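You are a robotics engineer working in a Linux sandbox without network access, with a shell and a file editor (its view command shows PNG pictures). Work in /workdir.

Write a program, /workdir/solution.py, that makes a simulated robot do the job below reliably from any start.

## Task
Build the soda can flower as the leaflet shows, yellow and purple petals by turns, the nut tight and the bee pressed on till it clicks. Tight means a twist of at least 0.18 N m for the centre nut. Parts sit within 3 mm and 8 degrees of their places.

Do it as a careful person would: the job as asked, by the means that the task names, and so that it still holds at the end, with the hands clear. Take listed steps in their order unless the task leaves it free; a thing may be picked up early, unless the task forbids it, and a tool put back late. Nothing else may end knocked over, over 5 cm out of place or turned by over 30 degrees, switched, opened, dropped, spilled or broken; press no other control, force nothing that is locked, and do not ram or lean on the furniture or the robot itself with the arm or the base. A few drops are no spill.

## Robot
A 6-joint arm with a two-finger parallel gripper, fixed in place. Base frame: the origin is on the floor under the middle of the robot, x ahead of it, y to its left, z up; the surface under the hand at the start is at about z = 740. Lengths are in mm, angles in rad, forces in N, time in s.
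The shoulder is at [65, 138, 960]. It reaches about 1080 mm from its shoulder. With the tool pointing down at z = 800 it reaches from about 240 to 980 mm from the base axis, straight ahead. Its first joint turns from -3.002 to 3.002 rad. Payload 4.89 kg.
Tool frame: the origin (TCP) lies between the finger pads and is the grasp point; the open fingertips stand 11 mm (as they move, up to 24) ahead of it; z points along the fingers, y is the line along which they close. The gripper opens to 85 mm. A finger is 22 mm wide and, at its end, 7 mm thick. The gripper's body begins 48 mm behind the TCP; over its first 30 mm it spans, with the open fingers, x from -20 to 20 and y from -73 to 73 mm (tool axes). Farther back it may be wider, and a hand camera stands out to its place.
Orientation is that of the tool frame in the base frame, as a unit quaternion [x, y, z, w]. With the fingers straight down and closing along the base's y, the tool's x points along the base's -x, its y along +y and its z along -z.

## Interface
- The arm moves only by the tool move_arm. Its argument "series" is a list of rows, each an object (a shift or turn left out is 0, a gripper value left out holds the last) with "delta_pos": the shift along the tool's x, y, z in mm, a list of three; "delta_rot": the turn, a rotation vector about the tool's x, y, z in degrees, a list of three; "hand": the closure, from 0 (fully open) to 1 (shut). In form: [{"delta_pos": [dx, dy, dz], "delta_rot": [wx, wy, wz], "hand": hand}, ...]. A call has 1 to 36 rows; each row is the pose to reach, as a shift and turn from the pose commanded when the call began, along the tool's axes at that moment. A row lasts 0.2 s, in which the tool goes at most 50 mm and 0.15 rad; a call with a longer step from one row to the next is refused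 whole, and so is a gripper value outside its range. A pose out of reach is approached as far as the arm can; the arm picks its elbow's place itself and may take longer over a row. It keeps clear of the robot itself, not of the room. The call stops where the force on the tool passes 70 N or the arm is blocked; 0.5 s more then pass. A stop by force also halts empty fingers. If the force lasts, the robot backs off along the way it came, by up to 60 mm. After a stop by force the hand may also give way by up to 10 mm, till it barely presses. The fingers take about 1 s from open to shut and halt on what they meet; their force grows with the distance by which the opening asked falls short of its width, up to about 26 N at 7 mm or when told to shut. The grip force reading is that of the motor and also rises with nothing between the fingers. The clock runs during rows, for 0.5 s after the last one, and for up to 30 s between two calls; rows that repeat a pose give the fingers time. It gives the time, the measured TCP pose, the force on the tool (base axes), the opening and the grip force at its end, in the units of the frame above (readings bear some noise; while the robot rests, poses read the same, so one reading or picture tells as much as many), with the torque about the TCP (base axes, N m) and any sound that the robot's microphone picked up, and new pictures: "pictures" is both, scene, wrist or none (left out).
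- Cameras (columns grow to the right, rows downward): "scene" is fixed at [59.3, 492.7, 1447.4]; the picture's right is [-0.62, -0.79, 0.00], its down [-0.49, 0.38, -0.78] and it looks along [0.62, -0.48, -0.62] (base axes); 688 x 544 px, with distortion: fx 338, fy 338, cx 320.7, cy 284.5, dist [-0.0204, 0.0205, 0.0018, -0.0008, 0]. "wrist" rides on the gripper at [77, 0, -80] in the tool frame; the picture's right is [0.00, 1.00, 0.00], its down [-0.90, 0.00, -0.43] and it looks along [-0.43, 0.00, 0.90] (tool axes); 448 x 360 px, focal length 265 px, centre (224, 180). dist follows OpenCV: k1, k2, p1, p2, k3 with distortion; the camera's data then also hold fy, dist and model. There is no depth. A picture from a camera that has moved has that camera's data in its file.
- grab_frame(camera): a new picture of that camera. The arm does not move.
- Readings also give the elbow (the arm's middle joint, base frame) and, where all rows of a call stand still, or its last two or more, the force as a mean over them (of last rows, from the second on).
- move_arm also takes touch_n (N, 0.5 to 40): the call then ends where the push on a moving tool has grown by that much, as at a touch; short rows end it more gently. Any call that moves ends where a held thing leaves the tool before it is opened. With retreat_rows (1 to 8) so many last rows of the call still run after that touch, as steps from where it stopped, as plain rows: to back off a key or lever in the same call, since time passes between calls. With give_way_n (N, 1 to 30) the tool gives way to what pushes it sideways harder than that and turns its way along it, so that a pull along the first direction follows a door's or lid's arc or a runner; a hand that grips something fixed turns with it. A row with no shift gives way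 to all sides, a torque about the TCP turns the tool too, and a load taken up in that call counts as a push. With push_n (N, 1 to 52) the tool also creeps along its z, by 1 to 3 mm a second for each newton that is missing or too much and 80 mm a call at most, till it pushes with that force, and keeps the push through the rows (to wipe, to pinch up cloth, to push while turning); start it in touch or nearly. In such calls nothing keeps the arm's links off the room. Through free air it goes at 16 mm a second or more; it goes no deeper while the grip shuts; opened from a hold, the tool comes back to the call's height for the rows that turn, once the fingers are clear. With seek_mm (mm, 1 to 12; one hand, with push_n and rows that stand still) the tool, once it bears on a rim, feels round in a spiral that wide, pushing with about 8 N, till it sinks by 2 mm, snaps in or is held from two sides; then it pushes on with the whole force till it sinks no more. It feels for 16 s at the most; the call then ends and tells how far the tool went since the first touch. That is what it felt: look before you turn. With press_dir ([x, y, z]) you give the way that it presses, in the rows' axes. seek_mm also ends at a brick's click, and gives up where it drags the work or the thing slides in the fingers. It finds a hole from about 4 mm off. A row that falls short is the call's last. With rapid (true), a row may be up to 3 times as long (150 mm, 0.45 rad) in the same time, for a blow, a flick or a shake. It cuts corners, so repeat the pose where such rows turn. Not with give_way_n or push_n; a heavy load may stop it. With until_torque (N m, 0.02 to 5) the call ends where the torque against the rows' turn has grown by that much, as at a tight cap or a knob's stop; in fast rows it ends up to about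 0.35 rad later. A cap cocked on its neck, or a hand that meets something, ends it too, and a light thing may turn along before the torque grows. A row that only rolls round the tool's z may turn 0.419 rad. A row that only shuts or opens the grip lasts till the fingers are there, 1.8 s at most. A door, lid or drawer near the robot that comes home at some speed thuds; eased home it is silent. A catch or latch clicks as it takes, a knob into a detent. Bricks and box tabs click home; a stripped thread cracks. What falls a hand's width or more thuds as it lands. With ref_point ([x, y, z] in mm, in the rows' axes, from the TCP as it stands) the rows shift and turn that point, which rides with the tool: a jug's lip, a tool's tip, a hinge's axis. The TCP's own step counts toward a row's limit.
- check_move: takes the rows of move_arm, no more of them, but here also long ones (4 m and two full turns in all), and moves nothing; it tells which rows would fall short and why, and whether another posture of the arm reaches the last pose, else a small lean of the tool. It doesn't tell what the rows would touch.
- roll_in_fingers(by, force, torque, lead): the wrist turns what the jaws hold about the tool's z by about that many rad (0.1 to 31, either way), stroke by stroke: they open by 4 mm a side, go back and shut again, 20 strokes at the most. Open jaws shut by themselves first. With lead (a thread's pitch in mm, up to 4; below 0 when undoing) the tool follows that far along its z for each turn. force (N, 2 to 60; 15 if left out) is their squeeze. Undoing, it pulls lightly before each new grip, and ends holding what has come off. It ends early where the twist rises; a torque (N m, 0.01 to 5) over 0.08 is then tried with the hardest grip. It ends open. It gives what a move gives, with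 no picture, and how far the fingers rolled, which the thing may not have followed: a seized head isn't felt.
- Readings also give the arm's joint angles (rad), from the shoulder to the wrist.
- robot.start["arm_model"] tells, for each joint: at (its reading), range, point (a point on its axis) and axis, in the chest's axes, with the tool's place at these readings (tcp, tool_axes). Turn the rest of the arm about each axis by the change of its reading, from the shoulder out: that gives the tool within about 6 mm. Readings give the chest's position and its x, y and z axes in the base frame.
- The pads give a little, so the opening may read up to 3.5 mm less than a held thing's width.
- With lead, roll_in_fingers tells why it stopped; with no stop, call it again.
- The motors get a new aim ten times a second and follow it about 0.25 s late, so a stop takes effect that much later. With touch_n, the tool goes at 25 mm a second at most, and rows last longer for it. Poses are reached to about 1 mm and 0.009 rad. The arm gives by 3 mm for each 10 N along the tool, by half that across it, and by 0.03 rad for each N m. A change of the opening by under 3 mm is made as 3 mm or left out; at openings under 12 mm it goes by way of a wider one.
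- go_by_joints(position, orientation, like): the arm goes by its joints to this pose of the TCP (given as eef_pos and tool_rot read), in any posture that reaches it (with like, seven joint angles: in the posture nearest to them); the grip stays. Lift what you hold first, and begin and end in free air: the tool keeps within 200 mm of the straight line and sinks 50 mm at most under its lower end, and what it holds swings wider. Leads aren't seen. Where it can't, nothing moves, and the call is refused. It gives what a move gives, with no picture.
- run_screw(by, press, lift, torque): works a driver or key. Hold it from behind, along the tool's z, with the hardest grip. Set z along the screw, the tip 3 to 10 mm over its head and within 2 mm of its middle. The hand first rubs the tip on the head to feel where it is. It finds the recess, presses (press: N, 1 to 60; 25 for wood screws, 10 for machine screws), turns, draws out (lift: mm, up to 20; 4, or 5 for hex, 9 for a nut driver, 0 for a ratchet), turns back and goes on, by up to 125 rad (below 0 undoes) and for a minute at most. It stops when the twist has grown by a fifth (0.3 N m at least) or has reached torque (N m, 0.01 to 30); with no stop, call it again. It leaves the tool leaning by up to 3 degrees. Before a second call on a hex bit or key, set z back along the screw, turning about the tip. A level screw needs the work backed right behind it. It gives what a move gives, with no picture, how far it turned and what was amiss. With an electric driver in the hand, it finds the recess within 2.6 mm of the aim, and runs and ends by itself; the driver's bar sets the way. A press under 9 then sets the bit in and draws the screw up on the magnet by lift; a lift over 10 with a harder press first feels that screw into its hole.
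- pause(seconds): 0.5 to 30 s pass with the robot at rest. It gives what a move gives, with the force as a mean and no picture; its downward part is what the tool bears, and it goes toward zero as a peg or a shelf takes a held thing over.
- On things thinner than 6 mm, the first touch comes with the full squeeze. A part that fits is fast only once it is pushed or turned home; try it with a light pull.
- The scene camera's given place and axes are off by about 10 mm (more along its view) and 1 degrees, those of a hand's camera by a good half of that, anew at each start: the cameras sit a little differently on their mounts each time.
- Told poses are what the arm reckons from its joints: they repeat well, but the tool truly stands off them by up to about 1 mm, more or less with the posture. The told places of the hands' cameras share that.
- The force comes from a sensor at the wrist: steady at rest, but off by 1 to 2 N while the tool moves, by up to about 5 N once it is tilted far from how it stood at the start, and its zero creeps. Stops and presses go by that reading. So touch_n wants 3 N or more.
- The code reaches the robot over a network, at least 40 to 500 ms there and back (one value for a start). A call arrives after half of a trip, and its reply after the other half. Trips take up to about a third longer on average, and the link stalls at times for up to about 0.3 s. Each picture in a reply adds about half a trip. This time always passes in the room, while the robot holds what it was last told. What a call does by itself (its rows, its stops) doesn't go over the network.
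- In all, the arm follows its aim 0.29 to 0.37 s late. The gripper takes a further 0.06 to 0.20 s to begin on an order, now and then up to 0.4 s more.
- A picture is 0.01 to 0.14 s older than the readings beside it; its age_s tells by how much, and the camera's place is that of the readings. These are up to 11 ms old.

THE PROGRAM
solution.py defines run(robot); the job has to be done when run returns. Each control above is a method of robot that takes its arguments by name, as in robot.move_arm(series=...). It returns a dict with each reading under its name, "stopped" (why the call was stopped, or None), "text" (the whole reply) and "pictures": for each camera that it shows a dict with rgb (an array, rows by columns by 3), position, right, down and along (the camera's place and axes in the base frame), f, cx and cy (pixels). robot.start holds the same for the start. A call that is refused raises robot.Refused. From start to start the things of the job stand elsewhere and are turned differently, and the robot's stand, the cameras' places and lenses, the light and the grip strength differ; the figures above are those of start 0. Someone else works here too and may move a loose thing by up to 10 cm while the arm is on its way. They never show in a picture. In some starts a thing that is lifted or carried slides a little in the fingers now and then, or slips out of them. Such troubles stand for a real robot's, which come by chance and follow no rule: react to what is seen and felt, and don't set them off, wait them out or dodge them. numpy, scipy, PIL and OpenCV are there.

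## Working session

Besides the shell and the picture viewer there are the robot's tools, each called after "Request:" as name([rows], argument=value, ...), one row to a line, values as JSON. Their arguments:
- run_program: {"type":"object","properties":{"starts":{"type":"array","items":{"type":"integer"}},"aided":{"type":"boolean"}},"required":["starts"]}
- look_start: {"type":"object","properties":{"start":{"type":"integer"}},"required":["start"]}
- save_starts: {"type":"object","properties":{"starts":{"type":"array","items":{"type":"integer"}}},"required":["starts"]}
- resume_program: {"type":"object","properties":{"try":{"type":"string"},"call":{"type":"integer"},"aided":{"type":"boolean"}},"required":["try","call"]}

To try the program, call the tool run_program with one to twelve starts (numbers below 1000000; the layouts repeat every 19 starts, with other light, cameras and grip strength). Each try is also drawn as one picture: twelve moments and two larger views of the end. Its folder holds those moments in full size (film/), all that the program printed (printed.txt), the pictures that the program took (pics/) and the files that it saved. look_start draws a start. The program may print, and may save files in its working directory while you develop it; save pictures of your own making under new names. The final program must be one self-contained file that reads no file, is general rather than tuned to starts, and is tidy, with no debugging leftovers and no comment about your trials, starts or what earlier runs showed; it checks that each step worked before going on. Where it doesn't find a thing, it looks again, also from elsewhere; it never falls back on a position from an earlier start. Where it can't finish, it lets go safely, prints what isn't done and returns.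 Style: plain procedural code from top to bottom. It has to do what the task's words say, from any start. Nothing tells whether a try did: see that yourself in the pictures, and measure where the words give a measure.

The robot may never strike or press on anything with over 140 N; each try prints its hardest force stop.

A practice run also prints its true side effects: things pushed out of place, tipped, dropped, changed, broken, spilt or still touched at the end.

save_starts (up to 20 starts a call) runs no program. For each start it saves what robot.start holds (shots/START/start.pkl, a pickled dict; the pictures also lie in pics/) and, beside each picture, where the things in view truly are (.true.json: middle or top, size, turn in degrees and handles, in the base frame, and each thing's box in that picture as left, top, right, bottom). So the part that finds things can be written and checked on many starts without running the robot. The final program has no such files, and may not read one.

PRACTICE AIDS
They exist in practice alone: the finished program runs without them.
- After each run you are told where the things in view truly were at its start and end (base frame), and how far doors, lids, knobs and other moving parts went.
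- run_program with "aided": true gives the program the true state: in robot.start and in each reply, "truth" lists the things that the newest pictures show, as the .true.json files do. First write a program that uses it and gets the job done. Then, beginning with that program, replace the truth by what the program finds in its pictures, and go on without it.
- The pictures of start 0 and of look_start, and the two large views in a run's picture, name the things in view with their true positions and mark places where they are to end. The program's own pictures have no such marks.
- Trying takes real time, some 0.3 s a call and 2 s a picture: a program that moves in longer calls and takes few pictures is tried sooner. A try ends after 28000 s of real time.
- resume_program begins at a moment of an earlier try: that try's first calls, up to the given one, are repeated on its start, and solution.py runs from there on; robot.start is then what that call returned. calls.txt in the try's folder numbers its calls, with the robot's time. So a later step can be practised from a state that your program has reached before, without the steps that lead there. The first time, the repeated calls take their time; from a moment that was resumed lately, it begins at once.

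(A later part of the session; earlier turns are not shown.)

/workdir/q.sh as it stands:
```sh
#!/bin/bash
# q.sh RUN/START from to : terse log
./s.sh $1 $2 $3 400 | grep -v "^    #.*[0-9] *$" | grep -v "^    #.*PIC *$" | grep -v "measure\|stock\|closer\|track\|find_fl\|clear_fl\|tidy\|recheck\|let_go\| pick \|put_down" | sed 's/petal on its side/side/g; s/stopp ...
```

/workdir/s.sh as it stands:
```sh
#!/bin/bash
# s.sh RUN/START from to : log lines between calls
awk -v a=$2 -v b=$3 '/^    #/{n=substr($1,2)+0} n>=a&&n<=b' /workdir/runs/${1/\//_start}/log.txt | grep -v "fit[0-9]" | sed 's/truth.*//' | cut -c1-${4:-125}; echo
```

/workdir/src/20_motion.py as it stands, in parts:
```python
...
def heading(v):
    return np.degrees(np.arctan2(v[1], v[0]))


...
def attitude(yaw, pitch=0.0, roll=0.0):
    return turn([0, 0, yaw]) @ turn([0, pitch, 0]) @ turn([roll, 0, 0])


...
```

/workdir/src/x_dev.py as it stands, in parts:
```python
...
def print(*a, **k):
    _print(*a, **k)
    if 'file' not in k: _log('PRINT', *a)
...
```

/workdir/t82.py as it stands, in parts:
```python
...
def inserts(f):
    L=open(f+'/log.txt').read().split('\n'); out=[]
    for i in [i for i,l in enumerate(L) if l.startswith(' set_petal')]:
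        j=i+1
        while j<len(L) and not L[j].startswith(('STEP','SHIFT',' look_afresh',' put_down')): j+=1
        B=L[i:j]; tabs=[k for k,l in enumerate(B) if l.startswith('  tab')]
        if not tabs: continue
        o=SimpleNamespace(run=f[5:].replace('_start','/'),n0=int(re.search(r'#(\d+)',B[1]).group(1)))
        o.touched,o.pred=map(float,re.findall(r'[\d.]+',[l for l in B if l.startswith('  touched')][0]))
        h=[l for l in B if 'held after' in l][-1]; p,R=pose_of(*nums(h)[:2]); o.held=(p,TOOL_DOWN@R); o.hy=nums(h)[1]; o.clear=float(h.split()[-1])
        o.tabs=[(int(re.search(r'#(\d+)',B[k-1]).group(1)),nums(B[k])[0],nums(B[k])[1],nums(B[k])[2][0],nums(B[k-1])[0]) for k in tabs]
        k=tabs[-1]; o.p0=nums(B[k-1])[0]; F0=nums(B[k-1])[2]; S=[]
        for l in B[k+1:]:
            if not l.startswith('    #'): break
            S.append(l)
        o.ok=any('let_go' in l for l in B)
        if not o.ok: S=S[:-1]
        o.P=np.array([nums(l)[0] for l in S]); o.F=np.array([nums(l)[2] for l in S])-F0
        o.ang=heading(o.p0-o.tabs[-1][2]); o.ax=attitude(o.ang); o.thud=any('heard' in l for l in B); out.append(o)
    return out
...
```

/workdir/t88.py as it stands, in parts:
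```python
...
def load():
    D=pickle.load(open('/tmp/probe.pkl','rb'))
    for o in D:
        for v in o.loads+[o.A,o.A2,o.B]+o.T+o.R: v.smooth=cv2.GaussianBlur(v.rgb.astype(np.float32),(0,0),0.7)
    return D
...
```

```bash
cd /workdir && cat > t100.py <<'E'
import sys,glob,pickle,numpy as np
for d in sys.argv[1:]:
    out=[];last=None; ref=None
    for f in sorted(glob.glob(d+'/r[0-9]*.pkl'),key=lambda f:int(f.split('/r')[-1][:-4])):
        r=pickle.load(open(f,'rb')); n=int(f.split('/r')[-1][:-4]); T=r.get('truth',[])
        h=[t for t in T if 'hub' in t['name'] and 885<t['centre'][2]<897]
        if not h: continue
        h=h[0]
        if r['finger_gap']<15 and r['eef_pos'][2]<950: continue
        s=['.']*10
        for t in T:
            if 'petal' in t['name'] and 60<np.hypot(*(np.array(t['centre'])-h['centre'])[:2])<85 and 885<t['centre'][2]<905:
                k=round((t['yaw']-h['yaw'])%360/36)%10; s[k]='U' if t['tilt']<=2 else 'T' if t['tilt']<=6 else 'J'
        s=''.join(s)
        key=(s,h['yaw'])
        if last is None or s!=last[0] and not all(a==b or a=='.' for a,b in zip(s,last[0])) or abs(h['yaw']-last[1])>1:
            out.append('%d:%s/%d,%d'%(n,s,h['yaw'],h['tilt'])); last=key
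    print(d[5:],' '.join(out))
E
python3 t100.py runs/061_start{0,8,12,13,44,53,29} runs/037_start* runs/035_start* | cut -c1-900
```

```text
061_start0 179:........../-68,0 235:...U....../-69,0 292:...U...U../-69,0 350:.U.U...U../-68,0 408:.T.T.T.T../-66,0 466:.T.T.T.T.U/-67,0 525:.T.U.U.T../-68,0 526:.T.U.T..../-66,1 527:.T.T.T..../-66,0
061_start8 170:........../-82,0 228:.........T/-82,0 287:...T.....T/-81,0 342:...T.T...T/-82,0 397:...T.T.T.T/-82,0 455:.U.T.T.T.T/-82,0 631:...T....../-79,0
061_start12 153:........../-173,0 211:.......U../-173,0 268:...U...U../-174,0 328:.U.U...U../-174,0 382:.U.U.U.U../-174,0 443:.U.U.U.U.U/-175,0 622:.U.U.UUU.U/-175,0 684:.UUU.UUU.U/-175,0
061_start13 165:........../-78,0 227:...U....../-79,0 285:...U...U../-79,0 343:.U.U...U../-79,0 404:.U.U...U.U/-78,0 461:.U.U.U.U.U/-78,0 580:.U.U.UUU.U/-78,0 642:.UUU.UUU.U/-78,0 761:.UUU.UUUUU/-78,0
061_start44 157:........../23,0 214:.U......../23,0 269:.U.....U../22,0 326:.T...T.T../22,0 386:.T...T.T.U/23,0 445:.T.U.T.T.U/23,0 609:.T.UUT.T.U/22,0 669:.TUUUT.T.U/22,0
061_start53 175:........../-72,0 233:...T....../-72,0 289:...T...T../-72,0 350:.U.T...T../-72,0 407:.U.T...T.U/-72,0 473:.U.T.U.T.U/-71,0 531:TU.T.U.T.U/-72,0 647:TU.T.U.TUU/-72,0 704:TUUT.U.TUU/-71,0
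061_start29 179:........../-71,0 237:.....U..../-72,0 293:.U...U..../-72,0 350:.U...U.U../-72,0 405:.U...U.U.U/-73,0 464:.U.U.U.U.U/-73,0
037_start4 137:........../101,0 169:....U...../101,0 200:....U...U./101,0 230:..T.T...../100,0 263:..T.T.U.../100,0 277:..T.T.T.../114,0 295:..T.T.T.U./114,0 414:T.T.T.T.U./113,0 511:TTT.T.T.U./112,0 577:TTT.TTT.U./110,0 614:TTT.TTT.../108,0
037_start8 149:........../-82,0 183:.........U/-82,0 221:...U.....U/-82,0 263:...U.U...U/-83,0 298:...U.U.T.U/-82,0 331:.T.U.U.T.U/-83,0 477:.T.U.U.TUU/-83,0 521:.T.UUU.TUU/-84,0 560:.T.UUU.TUU/-86,0
035_start39 189:........../117,0 211:......T.../117,0 233:T.....T.../117,0 257:T...T.T.../117,0 282:T.T.T.T.../117,0 306:T.T.T.T.T./117,0 388:T.T.T.T.TT/117,0 411:T.T.TTT.TT/117,0 471:..T.TJT.TT/113,0
035_start41 176:........../-35,0 203:T........./-35,0 227:T...T...../-35,0 248:T...T...T./-35,0 274:U.T.....T./-39,0 275:........T./-85,0 296:..T.....T./-85,0 444:..T.T...T./-85,0 461:..T.....T./-165,0 634:..T.T...T./-165,0 655:..T.T.T.T./-165,0 679:T.T.T.T.T./-165,0 750:T.T.T.TTT./-165,0 793:T.T.T.TTTT/-165,0 834:T.T.T.TTTT/-167,0
035_start43 171:........../-35,0 200:.T......../-35,0 235:.T.....T../-35,0 258:.T.T...T../-35,0 280:.T.T.T.T../-35,0 303:.T.T.T.T.T/-35,0 386:.T.T.T.TTT/-35,0 434:.T.T.TTTTT/-35,0
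035_start45 198:........../-79,0 220:.T......../-79,0 241:.T...T..../-82,0 264:.T...T...T/-82,0 308:.T.J.T...T/-82,0 417:.T.J.T.T.T/-82,0 487:...T...T.U/-95,1 488:...T.U.T../-95,0 785:...T.T.T../-76,0 809:...T.T.T.T/-76,0
035_start47 186:........../-89,0 208:.T......../-89,0 231:.T...T..../-89,0 254:.T...T...T/-89,0 275:.T.J.T...T/-89,0 298:...U.T.T.T/-98,0 299:.......U.U/-107,1 300:.......T.T/-103,0 459:...T...T.T/-103,0 481:.T.T...T.T/-103,0
035_start48 
035_start49 228:........../-51,0 250:.T......../-51,0 276:.T.....T../-51,0 303:.T.T...T../-51,0 329:.T.T...T.T/-51,0 354:.T.T.T.T.T/-51,0 447:.TTT.T.T.T/-51,0 472:.TTT.TTT.T/-51,0
035_start52 
035_start53 174:........../-72,0 200:.T......../-72,0 226:.T...T..../-72,0 248:.T...T...T/-72,0 270:.T.T.T...T/-72,0 292:.T.T.T.T.T/-72,0 336:.T.T.T.TTT/-72,0 358:.T.TTT.TTT/-72,0 385:TT.TTT.TTT/-72,0
035_start54 162:........../162,0 190:....J...../162,0 215:....J...T./162,0 237:..T.J...T./162,0 258:..T.J.T.T./162,0 281:T.T.J.T.T./162,0 327:TJT.J.T.T./162,0 351:TJT.J.TTT./162,0 373:TJTTJ.TTT./162,0 451:TT.U..TTT./133,0
035_start55 170:........../105,0 192:......T.../105,0 218:U.....T.../105,0 240:U...T.T.../105,0 272:U.T.T.T.../105,0 300:U.T.T.T.T./105,0 366:..T.T.U.../103,1 368:..T.T.T.../93,0
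035_start56 211:........../-66,0 233:.J......../-66,0 255:.J...T..../-66,0 276:.J...T...T/-66,0 298:.J.T.....T/-67,0 327:.J.T...T.T/-67,0
```

```bash
cd /workdir && for s in 57 58 59 60 62 64 66 67 68 71 74 75; do echo -n "== $s "; grep -E "^STEP|slots|PRINT|heard" runs/062_start$s/log.txt | sed -E 's/^ +#([0-9]+) .*(heard.*)/#\1 \2/' | awk '/^STEP/{if($3 ~ /yellow|purple|dome|nut|bee/) printf "%s ", substr($3,1,1); next} /slots/{n=gsub(/[yp]/,"&",$2); if(n!=last) printf "%s", n; last=n; next} /heard/{printf "<%s> ", $0; next} /did not go/{printf "<ABORT> "}'; echo; done | cut -c1-300; sed -i 's/for l in B\[k+1:\]:/for l in [m for m in B[k+1:] if not m.startswith("  shifted")]:/' t82.py t80.py; python3 t80.py runs/062_start* runs/068_start* | grep -E "==|THUD|ABORT" | grep -B1 -E "THUD|ABORT" | grep -v "^--"
```

```text
== 57 <#30 heard: thud> y 1y <ABORT> y 2y 3y <ABORT> y 4y 5p 6p 7p 8p 9p p <ABORT> p 10d n b <#841 heard: thud, thud, thud, thud> <#855 heard: snap> 3y <#940 heard: thud> 23
== 58 <#61 heard: thud> y 1y 2y 3y 4y 5p 6p <ABORT> p 7p 8p <#544 heard: thud> p 9p p 10d n b <#779 heard: snap> 
== 59 y 1y 2y <ABORT> y 3y 4y y y y y 
== 60 y 1y 2y 3y 4y 5p 6p 7p 8p 9p 10d n b <#646 heard: snap> 
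== 62 <#53 heard: thud> y 1y 2y 3y 4y 5p 6p 7p 8p 9p 10d n b <#610 heard: snap> 
== 64 y 1y 2y 3y 4y 5p 6p 7p 8p 9p 10d n 9y y y y 
== 66 y 1y 2y 3y 4y 5p 6p 7p 8p 9p 10d n b <#611 heard: snap> 
== 67 y 1y 2y 3y 4y 5p 6p 7p 8p 9p 10d n b <#608 heard: snap> 
== 68 y <#252 heard: thud> y 1y 2y 3y 4y 5p 6p 7p 8p <ABORT> 4y 3y 4y 3y y 4y y 
== 71 y 1y 2y 3y 4y 5p 6p 7p <#502 heard: thud> <#504 heard: thud> 6y y <#593 heard: thud> 5y y 6y 7p 8p 9p 10d n b <#937 heard: snap> 
== 74 y 1y 2y 3y 4y 5p <#386 heard: thud> 3y 
== 75 y 1y 2y 3y 4y 5p 6p 7p 8p 9p 10d n b <#619 heard: snap> 
== runs/062_start57
218 dz-0.4 cl 0.88 n4 (0.49 -0.12 1.20) 0.86 first [-0.2  0. ] drift 0.2 drop 9.2 F 2.0   ABORT
357 dz0.1 cl 0.89 n4 (0.23 0.11 1.60) 0.87 first [-0.3  0. ] drift 0.4 drop 7.9 F 3.5   ABORT
657 dz0.4 cl 0.88 n10 (0.16 -0.13 1.40) 0.84 first [ 0.  -0.1] drift 1.0 drop 7.4 F 2.4   ABORT
== runs/062_start58
385 dz-1.2 cl 0.94 n6 (0.16 -0.02 1.40) 0.89 first [0.1 0.1] drift 0.3 drop 7.9 F 2.2   ABORT
520 dz-1.3 cl 0.85 n6 (0.60 0.16 1.50) 0.77 first [ 0.  -0.1] drift 0.6 drop 1.3 F 1.8 y.y.ypypyp THUD544 
== runs/062_start59
271 dz-0.1 cl 0.91 n7 (0.43 0.13 1.00) 0.94 first [0.  0.3] drift 1.0 drop 8.2 F 3.1   ABORT
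== runs/062_start68
617 dz-0.9 cl 0.71 n4 (0.55 0.09 1.60) 0.92 first [0.3 0. ] drift 0.7 drop 7.6 F 2.6   ABORT
== runs/062_start71
480 dz-0.2 cl 0.77 n3 (0.17 -0.11 1.40) 0.92 first [ 0.1 -0.1] drift 0.4 drop 0.5 F 0.7 y.y...ypyp THUD502,504 
569 dz-0.2 cl 0.92 n4 (0.46 0.13 1.00) 0.75 first [ 0.  -0.2] drift 0.8 drop 0.8 F 1.8 y...y.yp.p THUD593 
== runs/062_start74
359 dz-0.3 cl 0.79 n5 (0.23 -0.00 1.30) 0.91 first [0.1 0. ] drift 0.2 drop 1.2 F 1.2 ..y.y..p.. THUD386 
== runs/068_start76
389 dz-0.5 cl 0.86 n7 (0.05 0.11 1.20) 0.90 first [-0.1  0. ] drift 0.1 drop 8.8 F 2.0   ABORT
608 dz-1.1 cl 0.71 n3 (-0.02 0.00 1.50) 0.89 first [0.4 0. ] drift 0.4 drop 0.6 F 0.7 .pypy...yp THUD634,635 
== runs/068_start77
354 dz-0.8 cl 0.87 n2 (0.06 -0.14 1.50) 0.89 first [0.  0.2] drift 0.3 drop 0.6 F 1.2 ..y.y....p THUD378 
== runs/068_start79
524 dz-0.3 cl 0.81 n4 (0.03 -0.01 1.25) 0.91 first [-0.2  0.1] drift 0.2 drop 0.8 F 0.6 y..py.y.y. THUD553,555 
== runs/068_start81
422 dz-1.0 cl 0.87 n3 (0.32 -0.08 1.50) 0.79 first [-0.1 -0.1] drift 0.2 drop 6.4 F 1.8   ABORT
== runs/068_start85
269 dz-1.5 cl 1.00 n7 (0.19 0.03 1.40) 0.87 first [-0.1  0.2] drift 0.2 drop 8.0 F 1.7   ABORT
== runs/068_start86
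731 dz-0.8 cl 0.88 n13 (-0.06 0.27 1.10) 0.85 first [ 0.  -0.1] drift 0.3 drop 0.2 F 0.5 y.yp.p.p.. THUD762,764 
```

```bash
cd /workdir && cat > t101.py <<'E'
from t82 import *
A=[o for f in sorted(glob.glob('runs/062_start*')+glob.glob('runs/068_start*')) for o in inserts(f)]
pickle.dump(A,open('/tmp/ins.pkl','wb'))
print(len(A))
# drift in arm plane
for run in ('062','068'):
    D=[]
    for o in A:
        if o.run[:3]!=run or not o.ok or len(o.P)<5 or np.linalg.norm(o.F,axis=1).max()>1.3: continue
        ax=attitude(heading(o.p0-[60,0,0])-10); d=(o.P-o.p0)@ax
        D.append(d[[0,1,2,3,-2,-1],:2])
    D=np.array(D); print(run,len(D),'mean',D.mean(0).round(2).tolist(),'sd',D.std(0).round(2).tolist())
    print('  step sd',np.diff(D,axis=1).std(0).round(2).tolist())
# picture noise against readings
res=[]
for o in A:
    if len(o.tabs)<4: continue
    b=np.array([t[1][:2]-((t[4]-o.p0)@o.ax)[:2] for t in o.tabs]); res+=list((b-b.mean(0))*np.sqrt(len(b)/(len(b)-1)))
res=np.array(res); print('pic-reading sd',res.std(0),'mad',1.48*np.median(abs(res),0))
rows=[]
for o in A:
    b=np.array([t[1][:2]-((t[4]-o.p0)@o.ax)[:2] for t in o.tabs]); avg=0.5*np.median(b,0)+0.5*b[-1]
    d=((o.P-o.p0)@o.ax)[:,:2]; o.path=avg+d; o.mean=o.path[1:].mean(0) if len(d)>1 else o.path[0]
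    rows.append(o)
for o in sorted(rows,key=lambda o:o.mean[0]):
    F=o.F@o.ax
    o.Fm=F[1:].mean(0) if len(F)>1 else F[0]
for lo,hi in zip(np.arange(-.4,.9,.1),np.arange(-.3,1,.1)):
    B=[o for o in rows if lo<=o.mean[0]<hi]
    if B: print('%.1f'%lo,len(B),'Fr %.2f Fz %.2f'%(np.mean([o.Fm[0] for o in B]),np.mean([o.Fm[2] for o in B])),'abort',sum(not o.ok for o in B),'thud',[o.run for o in B if o.thud])
for lo,hi in zip(np.arange(-.6,.6,.1),np.arange(-.5,.7,.1)):
    B=[o for o in rows if lo<=o.mean[1]<hi]
    if B: print('t %.1f'%lo,len(B),'Ft %.2f Fz %.2f'%(np.mean([o.Fm[1] for o in B]),np.mean([o.Fm[2] for o in B])),'abort',sum(not o.ok for o in B),'thud',[o.run for o in B if o.thud])
E
python3 t101.py
```

```text
237
062 102 mean [[0.01, -0.02], [-0.0, 0.0], [-0.01, 0.01], [0.01, 0.01], [0.01, 0.02], [-0.0, -0.0]] sd [[0.17, 0.16], [0.17, 0.16], [0.14, 0.16], [0.17, 0.16], [0.18, 0.19], [0.18, 0.18]]
  step sd [[0.16, 0.15], [0.14, 0.15], [0.14, 0.14], [0.16, 0.15], [0.15, 0.14]]
068 90 mean [[-0.01, 0.01], [-0.01, 0.01], [-0.02, 0.01], [-0.02, 0.02], [-0.02, 0.02], [-0.02, 0.05]] sd [[0.17, 0.15], [0.17, 0.14], [0.16, 0.16], [0.19, 0.22], [0.17, 0.2], [0.18, 0.22]]
  step sd [[0.16, 0.14], [0.15, 0.15], [0.17, 0.18], [0.16, 0.14], [0.14, 0.14]]
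pic-reading sd [0.11597422 0.2939388 ] mad [0.09548586 0.15062675]
-0.4 2 Fr -0.24 Fz 0.58 abort 1 thud []
-0.3 2 Fr -0.69 Fz 1.03 abort 1 thud []
-0.2 4 Fr -0.02 Fz 0.22 abort 0 thud []
-0.1 19 Fr -0.07 Fz -0.07 abort 2 thud []
-0.0 31 Fr -0.10 Fz 0.13 abort 2 thud ['068/77']
0.1 49 Fr -0.03 Fz 0.13 abort 0 thud ['068/76', '068/79', '068/86']
0.2 48 Fr -0.02 Fz 0.01 abort 0 thud ['062/58', '062/71', '062/74']
0.3 38 Fr -0.03 Fz 0.13 abort 1 thud ['062/71']
0.4 24 Fr -0.06 Fz 0.11 abort 2 thud []
0.5 13 Fr -0.04 Fz 0.01 abort 0 thud []
0.6 7 Fr -0.20 Fz 0.19 abort 0 thud []
t -0.5 2 Ft -0.12 Fz 0.21 abort 0 thud []
t -0.4 8 Ft -0.01 Fz 0.24 abort 1 thud []
t -0.3 13 Ft -0.06 Fz 0.14 abort 0 thud ['062/71']
t -0.2 33 Ft -0.00 Fz 0.14 abort 1 thud []
t -0.1 63 Ft 0.00 Fz 0.09 abort 2 thud ['068/77']
t -0.0 56 Ft -0.07 Fz 0.09 abort 2 thud ['062/74', '068/79']
t 0.1 38 Ft -0.09 Fz 0.07 abort 2 thud ['062/58', '068/76']
t 0.2 17 Ft -0.12 Fz 0.02 abort 1 thud ['068/86']
t 0.3 3 Ft 0.07 Fz -0.09 abort 0 thud []
t 0.4 3 Ft -0.05 Fz -0.09 abort 0 thud ['062/71']
t 0.5 1 Ft -0.11 Fz 0.13 abort 0 thud []
```

```bash
cd /workdir && ./s.sh 068/82 572 606 170 | cut -c1-200; ./s.sh 068/78 580 612 170
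```

```text
    #572 1037s move  (646.2 -180.0 972.5) (-22 -2 -0) F (1.0 -0.1 -0.2) g 52.5  
    #573 1039s move  (646.1 -180.0 954.1) (-22 -2 -0) F (0.0 -0.7 0.4) g 52.5  
    #574 1040s move  (646.4 -179.9 948.4) (-22 -2 -0) F (-0.1 -0.5 0.3) g 52.5  
    #575 1042s move  (646.5 -179.7 948.4) (-22 -2 -0) F (0.7 -0.4 0.2) g 52.5  
    #576 1044s move  (646.4 -179.0 948.1) (-22 -2 -0) F (0.2 0.2 0.4) g 52.5  
    #577 1046s move  (646.4 -179.0 947.7) (-22 -2 -0) F (-0.3 -0.6 -0.2) g 52.5  
    #578 1048s move  (646.2 -179.7 947.8) (-22 -2 -0) F (-0.3 -0.2 0.5) g 52.5  
    #579 1050s move  (646.3 -179.5 948.2) (-22 -2 -0) F (0.0 -0.1 0.0) g 52.5  
    #580 1051s move T (646.5 -179.6 938.6) (-22 -2 -0) F (0.5 -0.1 0.1) g 52.5  
    #581 1052s move T (646.3 -179.5 933.8) (-23 -2 -0) F (0.5 -0.4 -0.3) g 52.5  
 let_go
    #582 1053s move  (646.3 -179.5 933.8) (-23 -2 -0) F (0.6 -1.0 0.3) g 58.0  
    #583 1055s move  (644.9 -178.8 969.0) (-23 -2 -0) F (0.3 -0.3 -0.7) g 58.0 PIC 
  seated dome True
 find_flower
    #584 1057s move  (640.9 -167.9 984.4) (-60 -6 0) F (0.5 -0.8 0.4) g 84.8 PIC 
    #585 1061s move  (636.6 -189.2 984.3) (40 -6 0) F (-0.1 -0.4 -0.4) g 84.8 PIC 
  track True (647.3 -180.1 878.7)(62.4 0.0 0.0) 
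  slots ypypypypyp
STEP nut nut #585
 pick nut (472.8 5.5 739.9)(0.0 0.0 0.0)
    #586 1066s move  (472.2 5.9 830.6) (-24 0 -0) F (0.6 -0.1 0.3) g 43.9 PIC 
  recheck 0.96 
    #587 1067s move  (472.2 5.9 830.7) (-24 0 -0) F (0.3 0.0 0.6) g 43.9  
    #588 1068s move  (472.3 5.9 792.1) (-24 0 -0) F (0.6 -0.1 0.5) g 43.9 PIC 
  recheck 0.96 
    #589 1070s move T (472.3 6.0 769.7) (-24 0 -0) F (0.5 0.2 0.2) g 43.9  
    #590 1071s move  (471.9 6.1 769.8) (-24 -0 -0) F (0.0 0.0 1.0) g 27.3  
    #591 1073s move  (471.5 6.1 786.0) (-24 -0 -0) F (0.5 -0.4 -0.8) g 27.3  
    #592 1074s move  (471.9 6.6 816.0) (-24 -0 -0) F (-0.1 0.2 -0.7) g 27.3  
 thread
    #593 1079s move  (680.9 -201.4 985.5) (-33 -0 0) F (-0.3 0.0 0.0) g 27.3  
    #594 1080s move  (680.9 -201.3 985.8) (-33 -0 0) F (0.0 -0.1 0.4) g 27.3 PIC 
  held before (-0.2 0.0 30.0)(24.1 0.1 0.1)
  held after  (0.1 0.1 30.1)(24.1 0.1 0.1) 0.78 0.78
  track True (647.6 -180.2 878.4)(60.5 0.0 0.0) 
  stem (-0.3 0.6 194.0)
    #595 1081s move  (647.8 -179.7 977.7) (-33 -0 0) F (-0.2 -0.3 0.0) g 27.3  
    #596 1082s move  (648.1 -179.8 972.9) (-33 -0 0) F (0.1 -0.4 -0.2) g 27.3  
    #597 1084s move  (647.8 -179.8 965.8) (-34 -0 -0) F (0.6 0.1 -0.2) g 27.3  
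    #598 1086s move  (647.5 -179.8 967.3) (-34 -0 -0) F (0.6 0.4 0.4) g 27.3  
    #599 1087s move T (647.5 -179.7 958.0) (-34 -0 -0) F (1.1 -0.2 -0.1) g 27.3  
    #600 1089s move T (647.9 -179.6 944.8) (-34 -0 -0) F (0.0 0.6 0.9) g 26.0  stopped in row 5: the force on the tool changed by as much as was asked; the commanded pose
    #601 1154s roll  (647.9 -179.5 941.0) (176 -1 -0) F (0.1 -0.1 0.3) g 39.3  
    #602 1217s roll  (647.5 -179.9 938.5) (176 -1 -1) F (0.4 0.0 0.1) g 39.3  
    #603 1251s roll  (647.8 -180.3 937.8) (-45 2 0) F (0.4 0.3 0.2) g 39.3  the twist at the wrist rose to the torque asked for heard: thud
    #604 1253s move  (648.3 -181.2 982.4) (-45 2 0) F (0.7 -0.2 -0.3) g 39.3 PIC 
  seated nut True
 find_flower
    #605 1255s move  (640.5 -167.5 984.5) (-60 -6 0) F (1.0 -0.5 0.3) g 85.3 PIC 
    #606 1259s move  (636.4 -189.0 984.8) (40 -6 -0) F (0.0 -0.4 -0.3) g 85.3 PIC 
  track True (646.9 -179.9 878.8)(56.7 0.0 0.0) 
  slots y.ypypypyp
  crooked
STEP 1 purple #606
PRINT Setback: no purple is in sight
 look_afresh

    #580 1148s move  (769.6 -178.1 947.6) (-19 -1 -0) F (-0.6 -0.2 0.4) g 52.5  
    #581 1150s move  (769.3 -178.6 947.8) (-19 -1 -0) F (0.1 -0.4 -0.6) g 52.5  
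    #582 1152s move  (769.5 -178.5 947.9) (-19 -1 -0) F (0.3 0.2 -0.1) g 52.5  
    #583 1154s move  (769.1 -178.8 947.9) (-19 -1 -0) F (0.0 0.2 -0.2) g 52.5  
    #584 1156s move  (769.3 -178.4 947.7) (-19 -1 -0) F (0.3 -0.3 0.2) g 52.5  
    #585 1158s move T (769.9 -178.2 939.3) (-19 -1 -0) F (-0.1 0.1 0.1) g 52.5  
    #586 1159s move T (769.4 -178.1 933.2) (-19 -1 -0) F (0.3 -0.6 0.2) g 52.5  
 let_go
    #587 1160s move  (769.4 -178.1 933.3) (-19 -1 -0) F (-0.2 -0.5 0.3) g 57.6  
    #588 1162s move  (768.6 -177.6 969.4) (-19 -1 -0) F (0.1 -0.6 -0.4) g 57.6 PIC 
  seated dome True
 find_flower
    #589 1165s move  (762.7 -166.6 984.6) (-60 -6 0) F (0.3 -0.4 -0.1) g 85.1 PIC 
    #590 1169s move  (759.2 -187.9 984.7) (40 -6 0) F (0.4 -0.4 -0.1) g 85.1 PIC 
  track True (770.4 -178.9 878.5)(31.0 0.0 0.0) 
  slots ypypypypyp
STEP nut nut #590
 pick nut (515.4 -355.9 739.8)(0.0 0.0 0.0)
    #591 1173s move  (516.0 -356.6 829.2) (-48 -0 0) F (0.1 0.0 0.3) g 44.5 PIC 
  recheck 0.96 
    #592 1174s move  (516.0 -356.5 829.2) (-48 -0 0) F (0.4 -0.1 0.0) g 44.5   heard: thud, thud
    #593 1176s move  (516.1 -356.7 792.1) (-48 -0 0) F (-0.2 -0.1 0.0) g 44.5 PIC 
  recheck 0.96 
    #594 1177s move T (515.2 -355.9 769.4) (-48 -0 0) F (-0.1 -0.1 -0.1) g 44.5  
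    #595 1179s move  (515.2 -355.9 769.4) (-48 -0 0) F (-0.3 -0.3 -0.1) g 25.9  
    #596 1181s move  (515.3 -356.0 785.7) (-48 -0 0) F (-0.8 -0.4 -0.6) g 25.9  
    #597 1182s move  (515.2 -355.8 815.8) (-48 -0 0) F (-0.3 -0.2 -0.7) g 25.9  
 thread
    #598 1186s move  (807.8 -189.3 985.1) (-17 -0 0) F (-0.6 -0.2 0.1) g 25.9  
    #599 1187s move  (807.8 -189.3 985.1) (-17 -0 0) F (-0.4 -0.3 -0.1) g 25.9 PIC 
  held before (-0.1 0.0 29.6)(48.2 0.1 0.0)
  held after  (-0.1 -0.0 29.6)(48.2 0.2 0.2) 0.95 0.95
  track True (770.2 -178.3 878.5)(24.6 0.0 0.0) 
  stem (-0.3 -0.0 194.0)
    #600 1188s move  (770.0 -177.7 977.9) (-17 -0 0) F (0.2 -0.8 -0.4) g 25.9  
    #601 1189s move  (769.6 -178.1 972.5) (-17 -0 0) F (-0.4 -0.9 0.1) g 25.9  
    #602 1191s move  (770.1 -178.2 966.2) (-17 -0 0) F (0.1 -0.5 -0.6) g 25.9  
    #603 1193s move  (769.6 -178.0 966.4) (-17 -0 0) F (0.0 -0.9 0.2) g 25.9  
    #604 1195s move  (769.6 -178.4 966.0) (-17 -0 0) F (0.3 -1.0 -0.4) g 25.9  
    #605 1197s move T (769.3 -178.3 957.8) (-17 -0 0) F (0.0 -0.4 -0.2) g 25.9  
    #606 1199s move T (769.5 -178.2 944.6) (-17 -0 -0) F (0.6 0.2 0.4) g 25.9  stopped in row 5: the force on the tool changed by as much as was asked; the commanded pose
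    #607 1265s roll  (770.2 -178.6 941.9) (-177 -1 0) F (0.1 -1.0 0.2) g 39.0  
    #608 1330s roll  (770.6 -178.6 938.9) (-176 -1 -1) F (-0.1 -0.6 -0.1) g 39.0  
    #609 1365s roll  (770.8 -178.8 938.2) (-40 1 -0) F (0.0 -0.4 -0.1) g 39.0  the twist at the wrist rose to the torque asked for
    #610 1367s move  (771.2 -179.0 983.3) (-40 1 -0) F (0.1 -0.4 0.3) g 39.0 PIC 
  seated nut True
 find_flower
    #611 1369s move  (763.0 -165.9 984.8) (-60 -6 -0) F (-0.3 -0.4 -0.4) g 85.1 PIC 
    #612 1373s move  (759.5 -187.4 984.9) (40 -6 -0) F (0.2 -0.2 -0.1) g 85.1 PIC 
  track True (770.0 -178.6 878.8)(24.2 0.0 0.0) 
  slots yp.p.py.yp
  crooked
STEP 2 yellow #612
PRINT Setback: no yellow is in sight
 look_afresh
```

```bash
cd /workdir && ./q.sh 068/78 612 760 | head -40; echo; ./q.sh 068/79 556 2000 | grep -v "False\|slots\|stray None" | head -90
```

```text
  slots yp.p.py.yp
  crooked
STEP 2 yellow #612
PRINT Setback: no yellow is in sight
 look_afresh
  slots yp.p.py.yp
  look_at (824.9 -106.6 746.4) side(826.2 -108.1 746.4)(-177.4 -13.7 89.7)0.67
  look_at (813.0 -415.9 745.2) overturned petal(804.4 -378.8 756.7)(-75.4 0.3 179.2)0.88
  look_at (706.4 -728.5 743.4) False
  look_at (777.3 -105.1 747.1) False
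  look_at (337.5 -454.0 744.4) False
  look_at (824.5 -105.9 747.1) side(826.2 -108.1 746.6)(-177.5 -13.9 90.2)0.65
  look_at (813.8 -415.8 744.5) overturned petal(804.5 -378.9 757.2)(-76.0 0.7 -179.9)0.88
  look_at (581.7 -256.2 746.7) side(581.0 -254.4 746.6)(-145.3 -14.0 -90.4)0.84
SHIFT overturned petal (804.5 -378.9 757.2)(-76.0 0.7 -179.9) #669
  resting (492.3 -400.0 748.9)(-160.0 -13.6 95.0)
  look_at (453.3 -401.5 750.0) side(493.4 -401.4 746.2)(-156.7 -14.3 91.2)0.83
SHIFT side (581.0 -254.4 746.6)(-145.3 -14.0 -90.4) #684
  resting (458.8 -513.7 753.7)(-40.0 13.5 -13.0)
  look_at (459.5 -513.6 750.0) side(469.8 -495.4 746.9)(-27.7 -14.8 -87.9)0.59
SHIFT side (469.8 -495.4 746.9)(-27.7 -14.8 -87.9) #701
  resting (458.8 -513.7 753.7)(-40.0 13.5 -13.0)
  look_at (459.5 -513.6 750.0) side(466.5 -495.2 746.7)(-26.9 -14.5 -89.4)0.60
SHIFT side (466.5 -495.2 746.7)(-26.9 -14.5 -89.4) #716
  resting (458.8 -513.7 753.7)(-40.0 13.5 -13.0)
  look_at (459.5 -513.6 750.0) side(464.6 -499.0 746.3)(-35.5 -14.0 -90.9)0.61
SHIFT side (464.6 -499.0 746.3)(-35.5 -14.0 -90.9) #731
  resting (458.8 -513.7 753.7)(-40.0 13.5 -13.0)
  look_at (459.5 -513.6 750.0) side(467.1 -495.9 747.3)(-29.4 -13.4 -88.4)0.56
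SHIFT side (467.1 -495.9 747.3)(-29.4 -13.4 -88.4) #746
  resting (458.8 -513.7 753.7)(-40.0 13.5 -13.0)


  look_at (818.3 -88.7 747.3) side(819.9 -87.0 747.1)(-56.1 -13.9 89.5)0.77
  look_at (441.4 72.9 744.4) overturned petal(409.7 52.2 756.8)(33.6 0.6 -179.9)0.87
  look_at (788.6 -74.0 744.9) overturned petal(816.4 -48.5 757.3)(-137.5 -0.7 178.3)0.68
  look_at (818.6 -88.5 746.4) side(820.0 -87.1 746.9)(-56.8 -13.6 90.2)0.79
  look_at (440.9 73.3 744.7) overturned petal(409.6 52.5 756.6)(33.7 1.0 179.4)0.86
  look_at (791.3 -67.9 746.0) side(814.2 -41.5 747.3)(-144.3 -12.0 -87.7)0.38
  stray (701.6 -19.0 899.6)(50.5 -21.8 90.7)
 lift_away
  resting (407.8 -393.8 748.0)(-140.0 -13.6 90.0)
  look_at (407.8 -393.8 750.0) side(406.7 -393.7 747.0)(-138.6 -13.8 90.7)0.97
SHIFT side (406.7 -393.7 747.0)(-138.6 -13.8 90.7) #651
  resting (382.5 -381.3 753.7)(-60.0 13.5 13.0)
  look_at (382.3 -381.9 750.0) purple(383.2 -378.9 751.8)(-65.5 22.8 -1.3)0.85
SHIFT overturned petal (409.6 52.5 756.6)(33.7 1.0 179.4) #666
  resting (388.8 -38.4 748.9)(60.0 -13.6 -95.0)
  look_at (397.1 -0.2 750.0) side(389.9 -38.9 746.2)(57.1 -13.9 -90.7)0.85
SHIFT side (820.0 -87.1 746.9)(-56.8 -13.6 90.2) #681
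 lift_away
  resting (449.8 -561.8 748.0)(-140.0 -13.6 90.0)
  look_at (449.8 -561.8 750.0) side(450.1 -560.9 746.6)(-139.9 -14.1 90.9)0.84
SHIFT side (450.1 -560.9 746.6)(-139.9 -14.1 90.9) #693
    #698 1581s move T (435.6 -544.1 765.5) (-50 -6 -0) F (-0.4 -0.1 1.1) g 19.7  TOUCH
  resting (444.8 -579.1 753.7)(140.0 13.5 13.0)
  look_at (444.7 -578.5 750.0) yellow(443.9 -580.2 752.3)(132.3 22.7 0.9)0.93
SHIFT side (814.2 -41.5 747.3)(-144.3 -12.0 -87.7) #708
 lift_away
PRINT Setback: the fingers missed the petal on edge
 look_afresh
  look_at (387.7 -38.3 746.9) side(389.8 -38.7 746.6)(57.2 -13.9 -90.2)0.80
  look_at (791.4 -68.7 746.4) overturned petal(816.6 -49.1 757.6)(-137.1 -1.4 178.6)0.67
  look_at (387.7 -38.0 747.6) side(389.9 -38.8 746.3)(57.0 -13.2 -90.2)0.82
  look_at (788.2 -73.8 746.1) overturned petal(817.2 -48.6 756.3)(-139.3 -1.4 -179.4)0.73
SHIFT side (389.9 -38.8 746.3)(57.0 -13.2 -90.2) #785
 lift_away
  resting (388.9 -38.3 748.0)(60.0 -13.6 -90.0)
  look_at (388.9 -38.3 750.0) side(388.7 -39.1 746.5)(58.8 -14.5 -91.1)0.81
SHIFT overturned petal (817.2 -48.6 756.3)(-139.3 -1.4 -179.4) #797
 push_out
  look_at (824.1 -9.2 750.0) side(807.0 -23.1 746.8)(-37.9 -14.5 -91.5)0.48
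SHIFT side (388.7 -39.1 746.5)(58.8 -14.5 -91.1) #805
 lift_away
  resting (388.9 -38.3 748.0)(60.0 -13.6 -90.0)
  look_at (388.9 -38.3 750.0) side(389.0 -39.3 746.1)(59.1 -13.9 -90.9)0.81
SHIFT side (807.0 -23.1 746.8)(-37.9 -14.5 -91.5) #818
 push_out
  look_at (800.3 14.6 750.0) side(817.5 16.2 745.3)(-55.4 -14.8 -90.3)0.39
SHIFT side (389.0 -39.3 746.1)(59.1 -13.9 -90.9) #826
 lift_away
  resting (388.9 -38.3 748.0)(60.0 -13.6 -90.0)
  look_at (388.9 -38.3 750.0) side(388.3 -38.3 746.5)(60.4 -13.5 -90.9)0.79
SHIFT side (817.5 16.2 745.3)(-55.4 -14.8 -90.3) #839
 push_out
  look_at (823.7 -19.0 750.0) side(816.0 -28.3 747.0)(-28.8 -14.1 -90.7)0.36
SHIFT side (388.3 -38.3 746.5)(60.4 -13.5 -90.9) #848
 lift_away
  resting (388.9 -38.3 748.0)(60.0 -13.6 -90.0)
  look_at (388.9 -38.3 750.0) side(388.3 -38.6 746.8)(59.5 -13.6 -91.2)0.83
SHIFT side (816.0 -28.3 747.0)(-28.8 -14.1 -90.7) #861
 push_out
PRINT Setback: the petal on edge cannot be reached where it lies
 look_afresh
  look_at (386.6 -38.5 746.2) side(388.9 -38.6 746.5)(59.2 -12.0 -90.2)0.77
  look_at (386.2 -37.8 747.1) side(388.7 -38.7 746.0)(59.5 -13.5 -90.0)0.73
  look_at (784.1 -16.3 744.3) side(825.3 -27.6 746.1)(24.1 -13.6 -89.1)0.35
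SHIFT side (388.7 -38.7 746.0)(59.5 -13.5 -90.0) #935
 lift_away
  resting (388.9 -38.3 748.0)(60.0 -13.6 -90.0)
  look_at (388.9 -38.3 750.0) side(389.1 -38.4 746.5)(59.7 -13.8 -91.0)0.79
SHIFT side (825.3 -27.6 746.1)(24.1 -13.6 -89.1) #947
 push_out
PRINT Setback: the petal on edge cannot be reached where it lies
 look_afresh
  look_at (387.8 -37.3 746.5) side(389.5 -38.5 746.1)(59.6 -12.9 -90.0)0.75
  look_at (793.7 -19.1 746.0) overturned petal(822.3 -19.5 757.4)(-178.3 -1.1 179.4)0.56
  look_at (386.9 -37.8 746.9) side(389.5 -38.5 746.2)(59.5 -12.9 -90.1)0.78
  look_at (784.0 -16.1 744.2) side(825.3 -28.4 745.4)(24.5 -13.6 -90.2)0.36
SHIFT side (389.5 -38.5 746.2)(59.5 -12.9 -90.1) #1019
 lift_away
  resting (388.9 -38.3 748.0)(60.0 -13.6 -90.0)
  look_at (388.9 -38.3 750.0) side(388.9 -38.4 746.8)(60.1 -13.7 -91.0)0.79
SHIFT side (825.3 -28.4 745.4)(24.5 -13.6 -90.2) #1031
 push_out
PRINT Setback: the petal on edge cannot be reached where it lies
 look_afresh
  look_at (387.1 -38.2 746.7) side(389.4 -38.7 745.9)(60.1 -13.3 -90.0)0.73
  look_at (386.7 -37.9 746.4) side(389.3 -38.7 746.0)(60.1 -13.4 -90.1)0.78
SHIFT side (389.3 -38.7 746.0)(60.1 -13.4 -90.1) #1103
 lift_away
  resting (388.9 -38.3 748.0)(60.0 -13.6 -90.0)
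  look_at (388.9 -38.3 750.0) side(388.2 -38.9 746.6)(60.7 -13.9 -90.6)0.79
```

```bash
cd /workdir && ./q.sh 068/78 760 2000 | grep -v "False\|slots\|stray None" | head -40; grep -n "no way through" -B14 -A6 runs/068_start78/log.txt | grep -v "fit[0-9]" | cut -c1-190 | head -40
```

```text
  look_at (459.5 -513.6 750.0) yellow(457.4 -512.6 752.3)(-34.8 22.9 -0.5)0.84
SHIFT side (493.4 -401.4 746.2)(-156.7 -14.3 91.2) #761
  resting (472.7 -379.7 753.7)(-80.0 13.5 13.0)
  look_at (472.3 -380.2 750.0) purple(472.3 -378.4 752.2)(-86.0 22.8 -0.0)0.86
SHIFT side (826.2 -108.1 746.6)(-177.5 -13.9 90.2) #776
 push_out
    #777 1866s move  (857.3 -65.9 917.7) (-120 -34 2) F (-3.2 2.4 5.2) g 0.0  stopped in row 36: the force on the tool passed its 
PRINT Setback: the arm found no way through
 look_afresh
PRINT Setback: the hub is not to be found
 look_afresh
PRINT Setback: the hub is not to be found
 look_afresh
PRINT Setback: the hub is not to be found
 look_afresh
PRINT Setback: the hub is not to be found
PRINT Stopped because the hub is not to be found
PRINT Not done: yellow, yellow, purple, bee

1491- put_down
1492-  resting (472.7 -379.7 753.7)(-80.0 13.5 13.0)
1493-    #770 1841s move  (488.2 -388.5 817.5) (43 69 51) F (-4.1 1.1 0.1) g 12.8  
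1494-    #771 1843s move  (488.3 -388.1 791.9) (44 69 51) F (-5.2 0.9 -0.1) g 12.8  
1495-    #772 1844s move T (488.4 -388.3 778.3) (44 69 51) F (-4.6 0.9 0.0) g 12.8  
1496- let_go
1497-    #773 1846s move  (488.4 -388.3 778.3) (44 69 51) F (-4.5 0.7 0.0) g 18.9  
1498-    #774 1848s move  (525.9 -393.7 787.4) (44 69 51) F (-4.9 0.9 -0.2) g 18.9 PIC 
1499-    #775 1853s move  (470.2 -371.9 832.0) (-80 -6 0) F (-0.5 0.1 -0.9) g 85.1 PIC 
1500-    #776 1857s move  (463.3 -380.7 832.0) (-0 -6 -0) F (-0.1 0.2 -0.2) g 85.1 PIC 
1501-  look_at (472.3 -380.2 750.0) purple(472.3 -378.4 752.2)(-86.0 22.8 -0.0)0.86
1502-SHIFT petal on its side (826.2 -108.1 746.6)(-177.5 -13.9 90.2) #776
1503- push_out
1504-    #777 1866s move  (857.3 -65.9 917.7) (-120 -34 2) F (-3.2 2.4 5.2) g 0.0  stopped in row 36: the force on the tool passed its limit at 89 N (the readings are from after the stop); t
1505:PRINT Setback: the arm found no way through
1506- look_afresh
1507-    #778 1868s move  (863.7 -51.0 943.1) (-120 -34 2) F (-1.7 1.7 -1.8) g 0.0  
1508-    #779 1870s move  (864.1 -51.7 1060.7) (-120 0 0) F (-0.5 -0.2 -1.0) g 0.0  
1509-    #780 1874s move  (468.2 279.0 1036.9) (0 12 0) F (-1.0 -0.8 0.0) g 85.1 PIC 
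1510-    #781 1876s move  (468.2 79.5 1036.4) (-0 12 -0) F (-1.1 -0.3 -0.7) g 85.1 PIC 
1511-    #782 1878s move  (468.5 -120.8 1035.3) (-0 12 -0) F (-1.4 -0.3 0.1) g 85.1 PIC 
```

```bash
cd /workdir && cat src/50_survey.py; sed -n 1,231p src/30_vision.py | grep -A14 "^def \(take_view\|colour_match\|pose_match\|search_pose\|edge_match\)" | head -110
```

```text
# ---------------------------------------------------------------- finding the parts

CELL = 6.0
GRID = np.stack(np.meshgrid(np.arange(180, 1230, CELL), np.arange(-860, 600, CELL), [TABLE_Z], indexing="ij"), -1)[:, :, 0]
NEEDED = {"stand": 1, "hub": 1, "spacer": 3, "leaves": 2, "calyx": 1, "dome": 1, "nut": 1, "bee": 1, "yellow": 5, "purple": 5}
PETALS = ("yellow", "purple")
TUMBLED = {"petal on its side": PETALS, "petal on edge": PETALS, "overturned petal": PETALS, "spacer on its side": ("spacer",)}


def cell_of(point):
    index = np.round((np.asarray(point)[:2] - GRID[0, 0, :2]) / CELL).astype(int)
    return tuple(np.clip(index, 0, np.array(GRID.shape[:2]) - 1))


def morph(mask, operation, radius):
    return cv2.morphologyEx(mask.astype(np.uint8), operation, disc(round(radius / CELL))) > 0


def map_table(views):
    """Maps where the table is, where it is bare, and where wood, paper or something big stands on it."""
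    labels = np.array([labels_at(view, GRID) for view in views])
    seen = np.maximum((labels != HIDDEN).sum(0), 1)
    bare = morph(among(labels, "table").sum(0) > 0.2 * seen, cv2.MORPH_OPEN, 6)
    _, patches, stats, _ = cv2.connectedComponentsWithStats(bare.astype(np.uint8))
    bare = patches == 1 + stats[1:, cv2.CC_STAT_AREA].argmax()
    corners = cv2.boxPoints(cv2.minAreaRect(cv2.findNonZero(bare.astype(np.uint8))))
    top = cv2.fillConvexPoly(np.zeros(bare.shape, np.uint8), np.round(corners).astype(np.int32), 1) > 0
    covered = top & ~morph(bare, cv2.MORPH_OPEN, 12)
    big = morph(morph(covered, cv2.MORPH_OPEN, 80), cv2.MORPH_DILATE, 36) & covered
    wood = sum(among(labels_at(view, GRID + 19 * UP), "wood") for view in views) > 0.55 * seen
    state.table = SimpleNamespace(top=top, bare=bare, big=big, wood=wood, white=among(labels, "white grey").sum(0) > 0.5 * seen)


def views_of(point, views, count):
    """The nearest views that show the point and what is round it."""
    showing = [view for view in views if np.mean(labels_at(view, point + ring(25, 0, 6)) != HIDDEN) > 0.8]
    return sorted(showing, key=lambda view: np.linalg.norm(view.eye - point))[:count]


def seeds_for(kind, views):
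    """Places on the table where patches of the part's colours lie."""
    near_table = morph(state.table.bare, cv2.MORPH_DILATE, 72) & ~state.table.big
    seeds = []
    for names, height, least, most in SHAPES[kind].seeds:
        points = np.array([point for view in views for point in blobs(view, names, TABLE_Z + height, least, most)
                           if near_table[cell_of(point)] and angle_between(view.eye - point, UP) < 58])
        while len(points):
            near = np.linalg.norm(points[:, None] - points, axis=2) < 8 + np.sqrt(least) / 6
            group = near[near.sum(1).argmax()]
            seeds.append(points[group].mean(0))
            points = points[~group]
    return seeds


def middle_of(kind, pose):
    return pose[0] + pose[1] @ SHAPES[kind].middle


def spread_of(kind, shift, twist):
    """How far a loose part may be off a guess: three shifts and three turns."""
    shape = SHAPES[kind]
    return [shift, shift, 0.2 + 0.7 * shift * shape.play, twist * shape.play, twist * shape.play, twist if shape.period else 0]


def search_part(kind, seed, views):
    """The best match for a part near the seed, from the colours alone."""
    shape = SHAPES[kind]
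    turns = [(attitude(yaw, pitch, roll), z) for pitch, roll, z in shape.rests
             for yaw in np.arange(0, shape.period or 1, 3 if kind == "hub" else 12)]
    guesses = [(level(seed, TABLE_Z + z) + shift - R @ shape.middle, R)
               for R, z in turns for shift in [0 * UP, *ring(4.5, 0, 6), *ring(9, 0, 10)]]
    return search_pose(shape.marks, guesses, views, spread_of(kind, 2.8, 5))


def measure_part(kind, pose, views):
    """Fits a loose part to the views; gives how sure the fit is, and the pose."""
    shape, fits = SHAPES[kind], []
    for yaw in (0, -12, 12, -24, 24) if kind in TUMBLED else (0,):
        share, fitted = fit_pose(shape.outline, (pose[0], attitude(yaw) @ pose[1]), views, spread_of(kind, 4, 5.5), reaches=(3, 2, 1.5))
        fits.append((pose_match(shape.marks, fitted, views) ** 2 * (0.5 + 0.5 * share), fitted))
    return max(fits, key=lambda fit: fit[0])


def find_parts(kind, views, least, count=4):
    """All parts of a kind that the views show, the surest first; each is fitted to so many views."""
    found = []
    for seed in seeds_for(kind, views):
        near = views_of(seed, views, count)
        score, pose = search_part(kind, seed, near) if near else (0, None)
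        if score ** 2 > least:
            score, pose = measure_part(kind, pose, near)
            found.append(SimpleNamespace(kind=kind, score=score, pose=pose))
    parts = []
    for part in sorted(found, key=lambda part: -part.score):
        if part.score > least and all(apart(middle_of(kind, part.pose), middle_of(kind, other.pose)) > 18 for other in parts):
            parts.append(part)
    return parts


# ---------------------------------------------------------------- calibration

def calibrate(views, hub):
    """Finds how the camera really sits on the hand from the hub's slots; gives the views that showed them, and the misfit."""
    def hub_pose(x):
        return hub.pose[0] + [x[6], x[7], 0.0], turn([0, 0, x[8]]) @ hub.pose[1]

    points, tangents = hub_outline(UP)
    sightings = []
    for view in views:
        place_camera(view, state.mount)
        seeds = [hub.pose[0]] + [seed for seed in blobs(view, "wood white", TABLE_Z + 12, 6500, 15000) if apart(seed, hub.pose[0]) < 40]
        score, pose = max((search_part("hub", seed, [view]) for seed in seeds), key=lambda fit: fit[0])
        share, (p, R) = fit_pose(hub_outline, pose, [view], [5, 5, 15, 1, 1, 3], reaches=(4, 2.5, 2, 1.5))
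        if score > 0.5 and share > 0.6:
            R = R @ turn([0, 0, -36 * round(heading(hub.pose[1].T @ R[:, 0]) / 36)])
            pixels, normals, weight = edges_near(view, points @ R.T + p, tangents @ R.T, 1.5)
            sightings.append((view, pixels, normals, weight * (labels_at(view, points @ R.T + p) != HIDDEN)))

    def misfit(x):
        p, R = hub_pose(x)
        errors = [x[:6] / [8, 8, 12, 0.7, 0.7, 0.7]]
        for view, pixels, normals, weight in sightings:
            place_camera(view, x[:6])
            errors.append(((project(view, points @ R.T + p) - pixels) * normals).sum(1) * weight)
        return np.concatenate(errors)

    result = least_squares(misfit, np.r_[state.mount, 0, 0, 0], loss="soft_l1", f_scale=0.5)
    state.mount, hub.pose = result.x[:6], hub_pose(result.x)
    return [sighting[0] for sighting in sightings], np.median(abs(result.fun))


def take_view(reply):
    """The wrist picture of a reply, with its colour labels and the pose of tool and camera."""
    picture = reply["pictures"]["wrist"]
    told = np.column_stack([picture["right"], picture["down"], picture["along"]])
    view = SimpleNamespace(p=np.array(reply["eef_pos"], float), R=Rotation.from_matrix(told @ CAMERA_AXES.T).as_matrix(),
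                           gap=reply["finger_gap"], f=picture["f"], middle=np.array([picture["cx"], picture["cy"]]),
                           smooth=cv2.GaussianBlur(picture["rgb"].astype(np.float32), (0, 0), 0.7),
                           labels=colour_labels(picture["rgb"]))
    place_camera(view, state.mount)
    half, tip = view.gap / 2, fingertip(view.gap)
    for side in (-1, 1):
        corners = [(x, side * y, z) for x in (-12, 12) for y, z in
                   [(half - 0.7, tip + 1), (half + 8.5, tip + 1), (half + 20, tip - 50), (half - 0.7, tip - 50)]]
        pixels = np.round(project(view, view.p + np.array(corners) @ view.R.T)).astype(np.int32)
        cv2.fillConvexPoly(view.labels, cv2.convexHull(pixels), HIDDEN)
--
def colour_match(marks, positions, rotations, views):
    """For each pose, how well every group of marked points shows its colours: 0 to 1."""
    score = np.ones(len(positions))
    for points, names in marks:
        world = points @ rotations.transpose(0, 2, 1) + positions[:, None]
        labels = np.concatenate([labels_at(view, world) for view in views], 1)
        seen = np.maximum((labels != HIDDEN).sum(1), 0.5 * len(points))
        score *= 0.03 + 0.97 * among(labels, names).sum(1) / seen
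    return score ** (1 / len(marks))


def pose_match(marks, pose, views):
    return colour_match(marks, pose[0][None], pose[1][None], views)[0]


def search_pose(marks, guesses, views, spread, frame=np.eye(3), tries=160):
    """Random search round the best guess; spread holds three shifts and three turns in the frame's axes."""
    positions, rotations = np.array([g[0] for g in guesses]), np.array([g[1] for g in guesses])
    best = colour_match(marks, positions, rotations, views).argmax()
    p, R = positions[best], rotations[best]
    random = np.random.default_rng(0)
    for share in (1.0, 0.7, 0.45, 0.3, 0.18):
        steps = random.normal(size=(tries, 6)) * spread * share
        steps[0] = 0
        steps = (steps.reshape(-1, 3) @ frame.T).reshape(-1, 6)
        scores = colour_match(marks, p + steps[:, :3], turn(steps[:, 3:]) @ R, views)
        step = steps[scores >= max(np.sort(scores)[-8], scores.max() - 0.04)].mean(0)
        p, R = p + step[:3], turn(step[3:]) @ R
    return pose_match(marks, (p, R), views), (p, R)

--
def edge_match(curve, positions, rotations, views):
    """For each pose, how well edges near the curve run along it; directions are complex numbers, squared to drop their sense."""
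    score = np.zeros(len(positions))
    for view in views:
        across = ((cv2.Sobel(view.smooth, -1, 1, 0) + 1j * cv2.Sobel(view.smooth, -1, 0, 1)) ** 2).sum(2)
        across = gaussian_filter(across / (abs(across) + 80 ** 2) * (view.labels != HIDDEN), 2)
        here, ahead = (project(view, points @ rotations.transpose(0, 2, 1) + positions[:, None]) @ [1, 1j]
                       for points in (curve[0], curve[0] + curve[1]))
        found = across[(here.imag + 0.5).astype(int).clip(0, len(across) - 1), (here.real + 0.5).astype(int).clip(0, len(across.T) - 1)]
        score -= (found * np.exp(-2j * np.angle(ahead - here))).real.mean(1)
    return score / len(views)


def edges_near(view, points, tangents, reach):
    """The strongest edge within reach pixels across each point: its pixel, normal and weight."""
```

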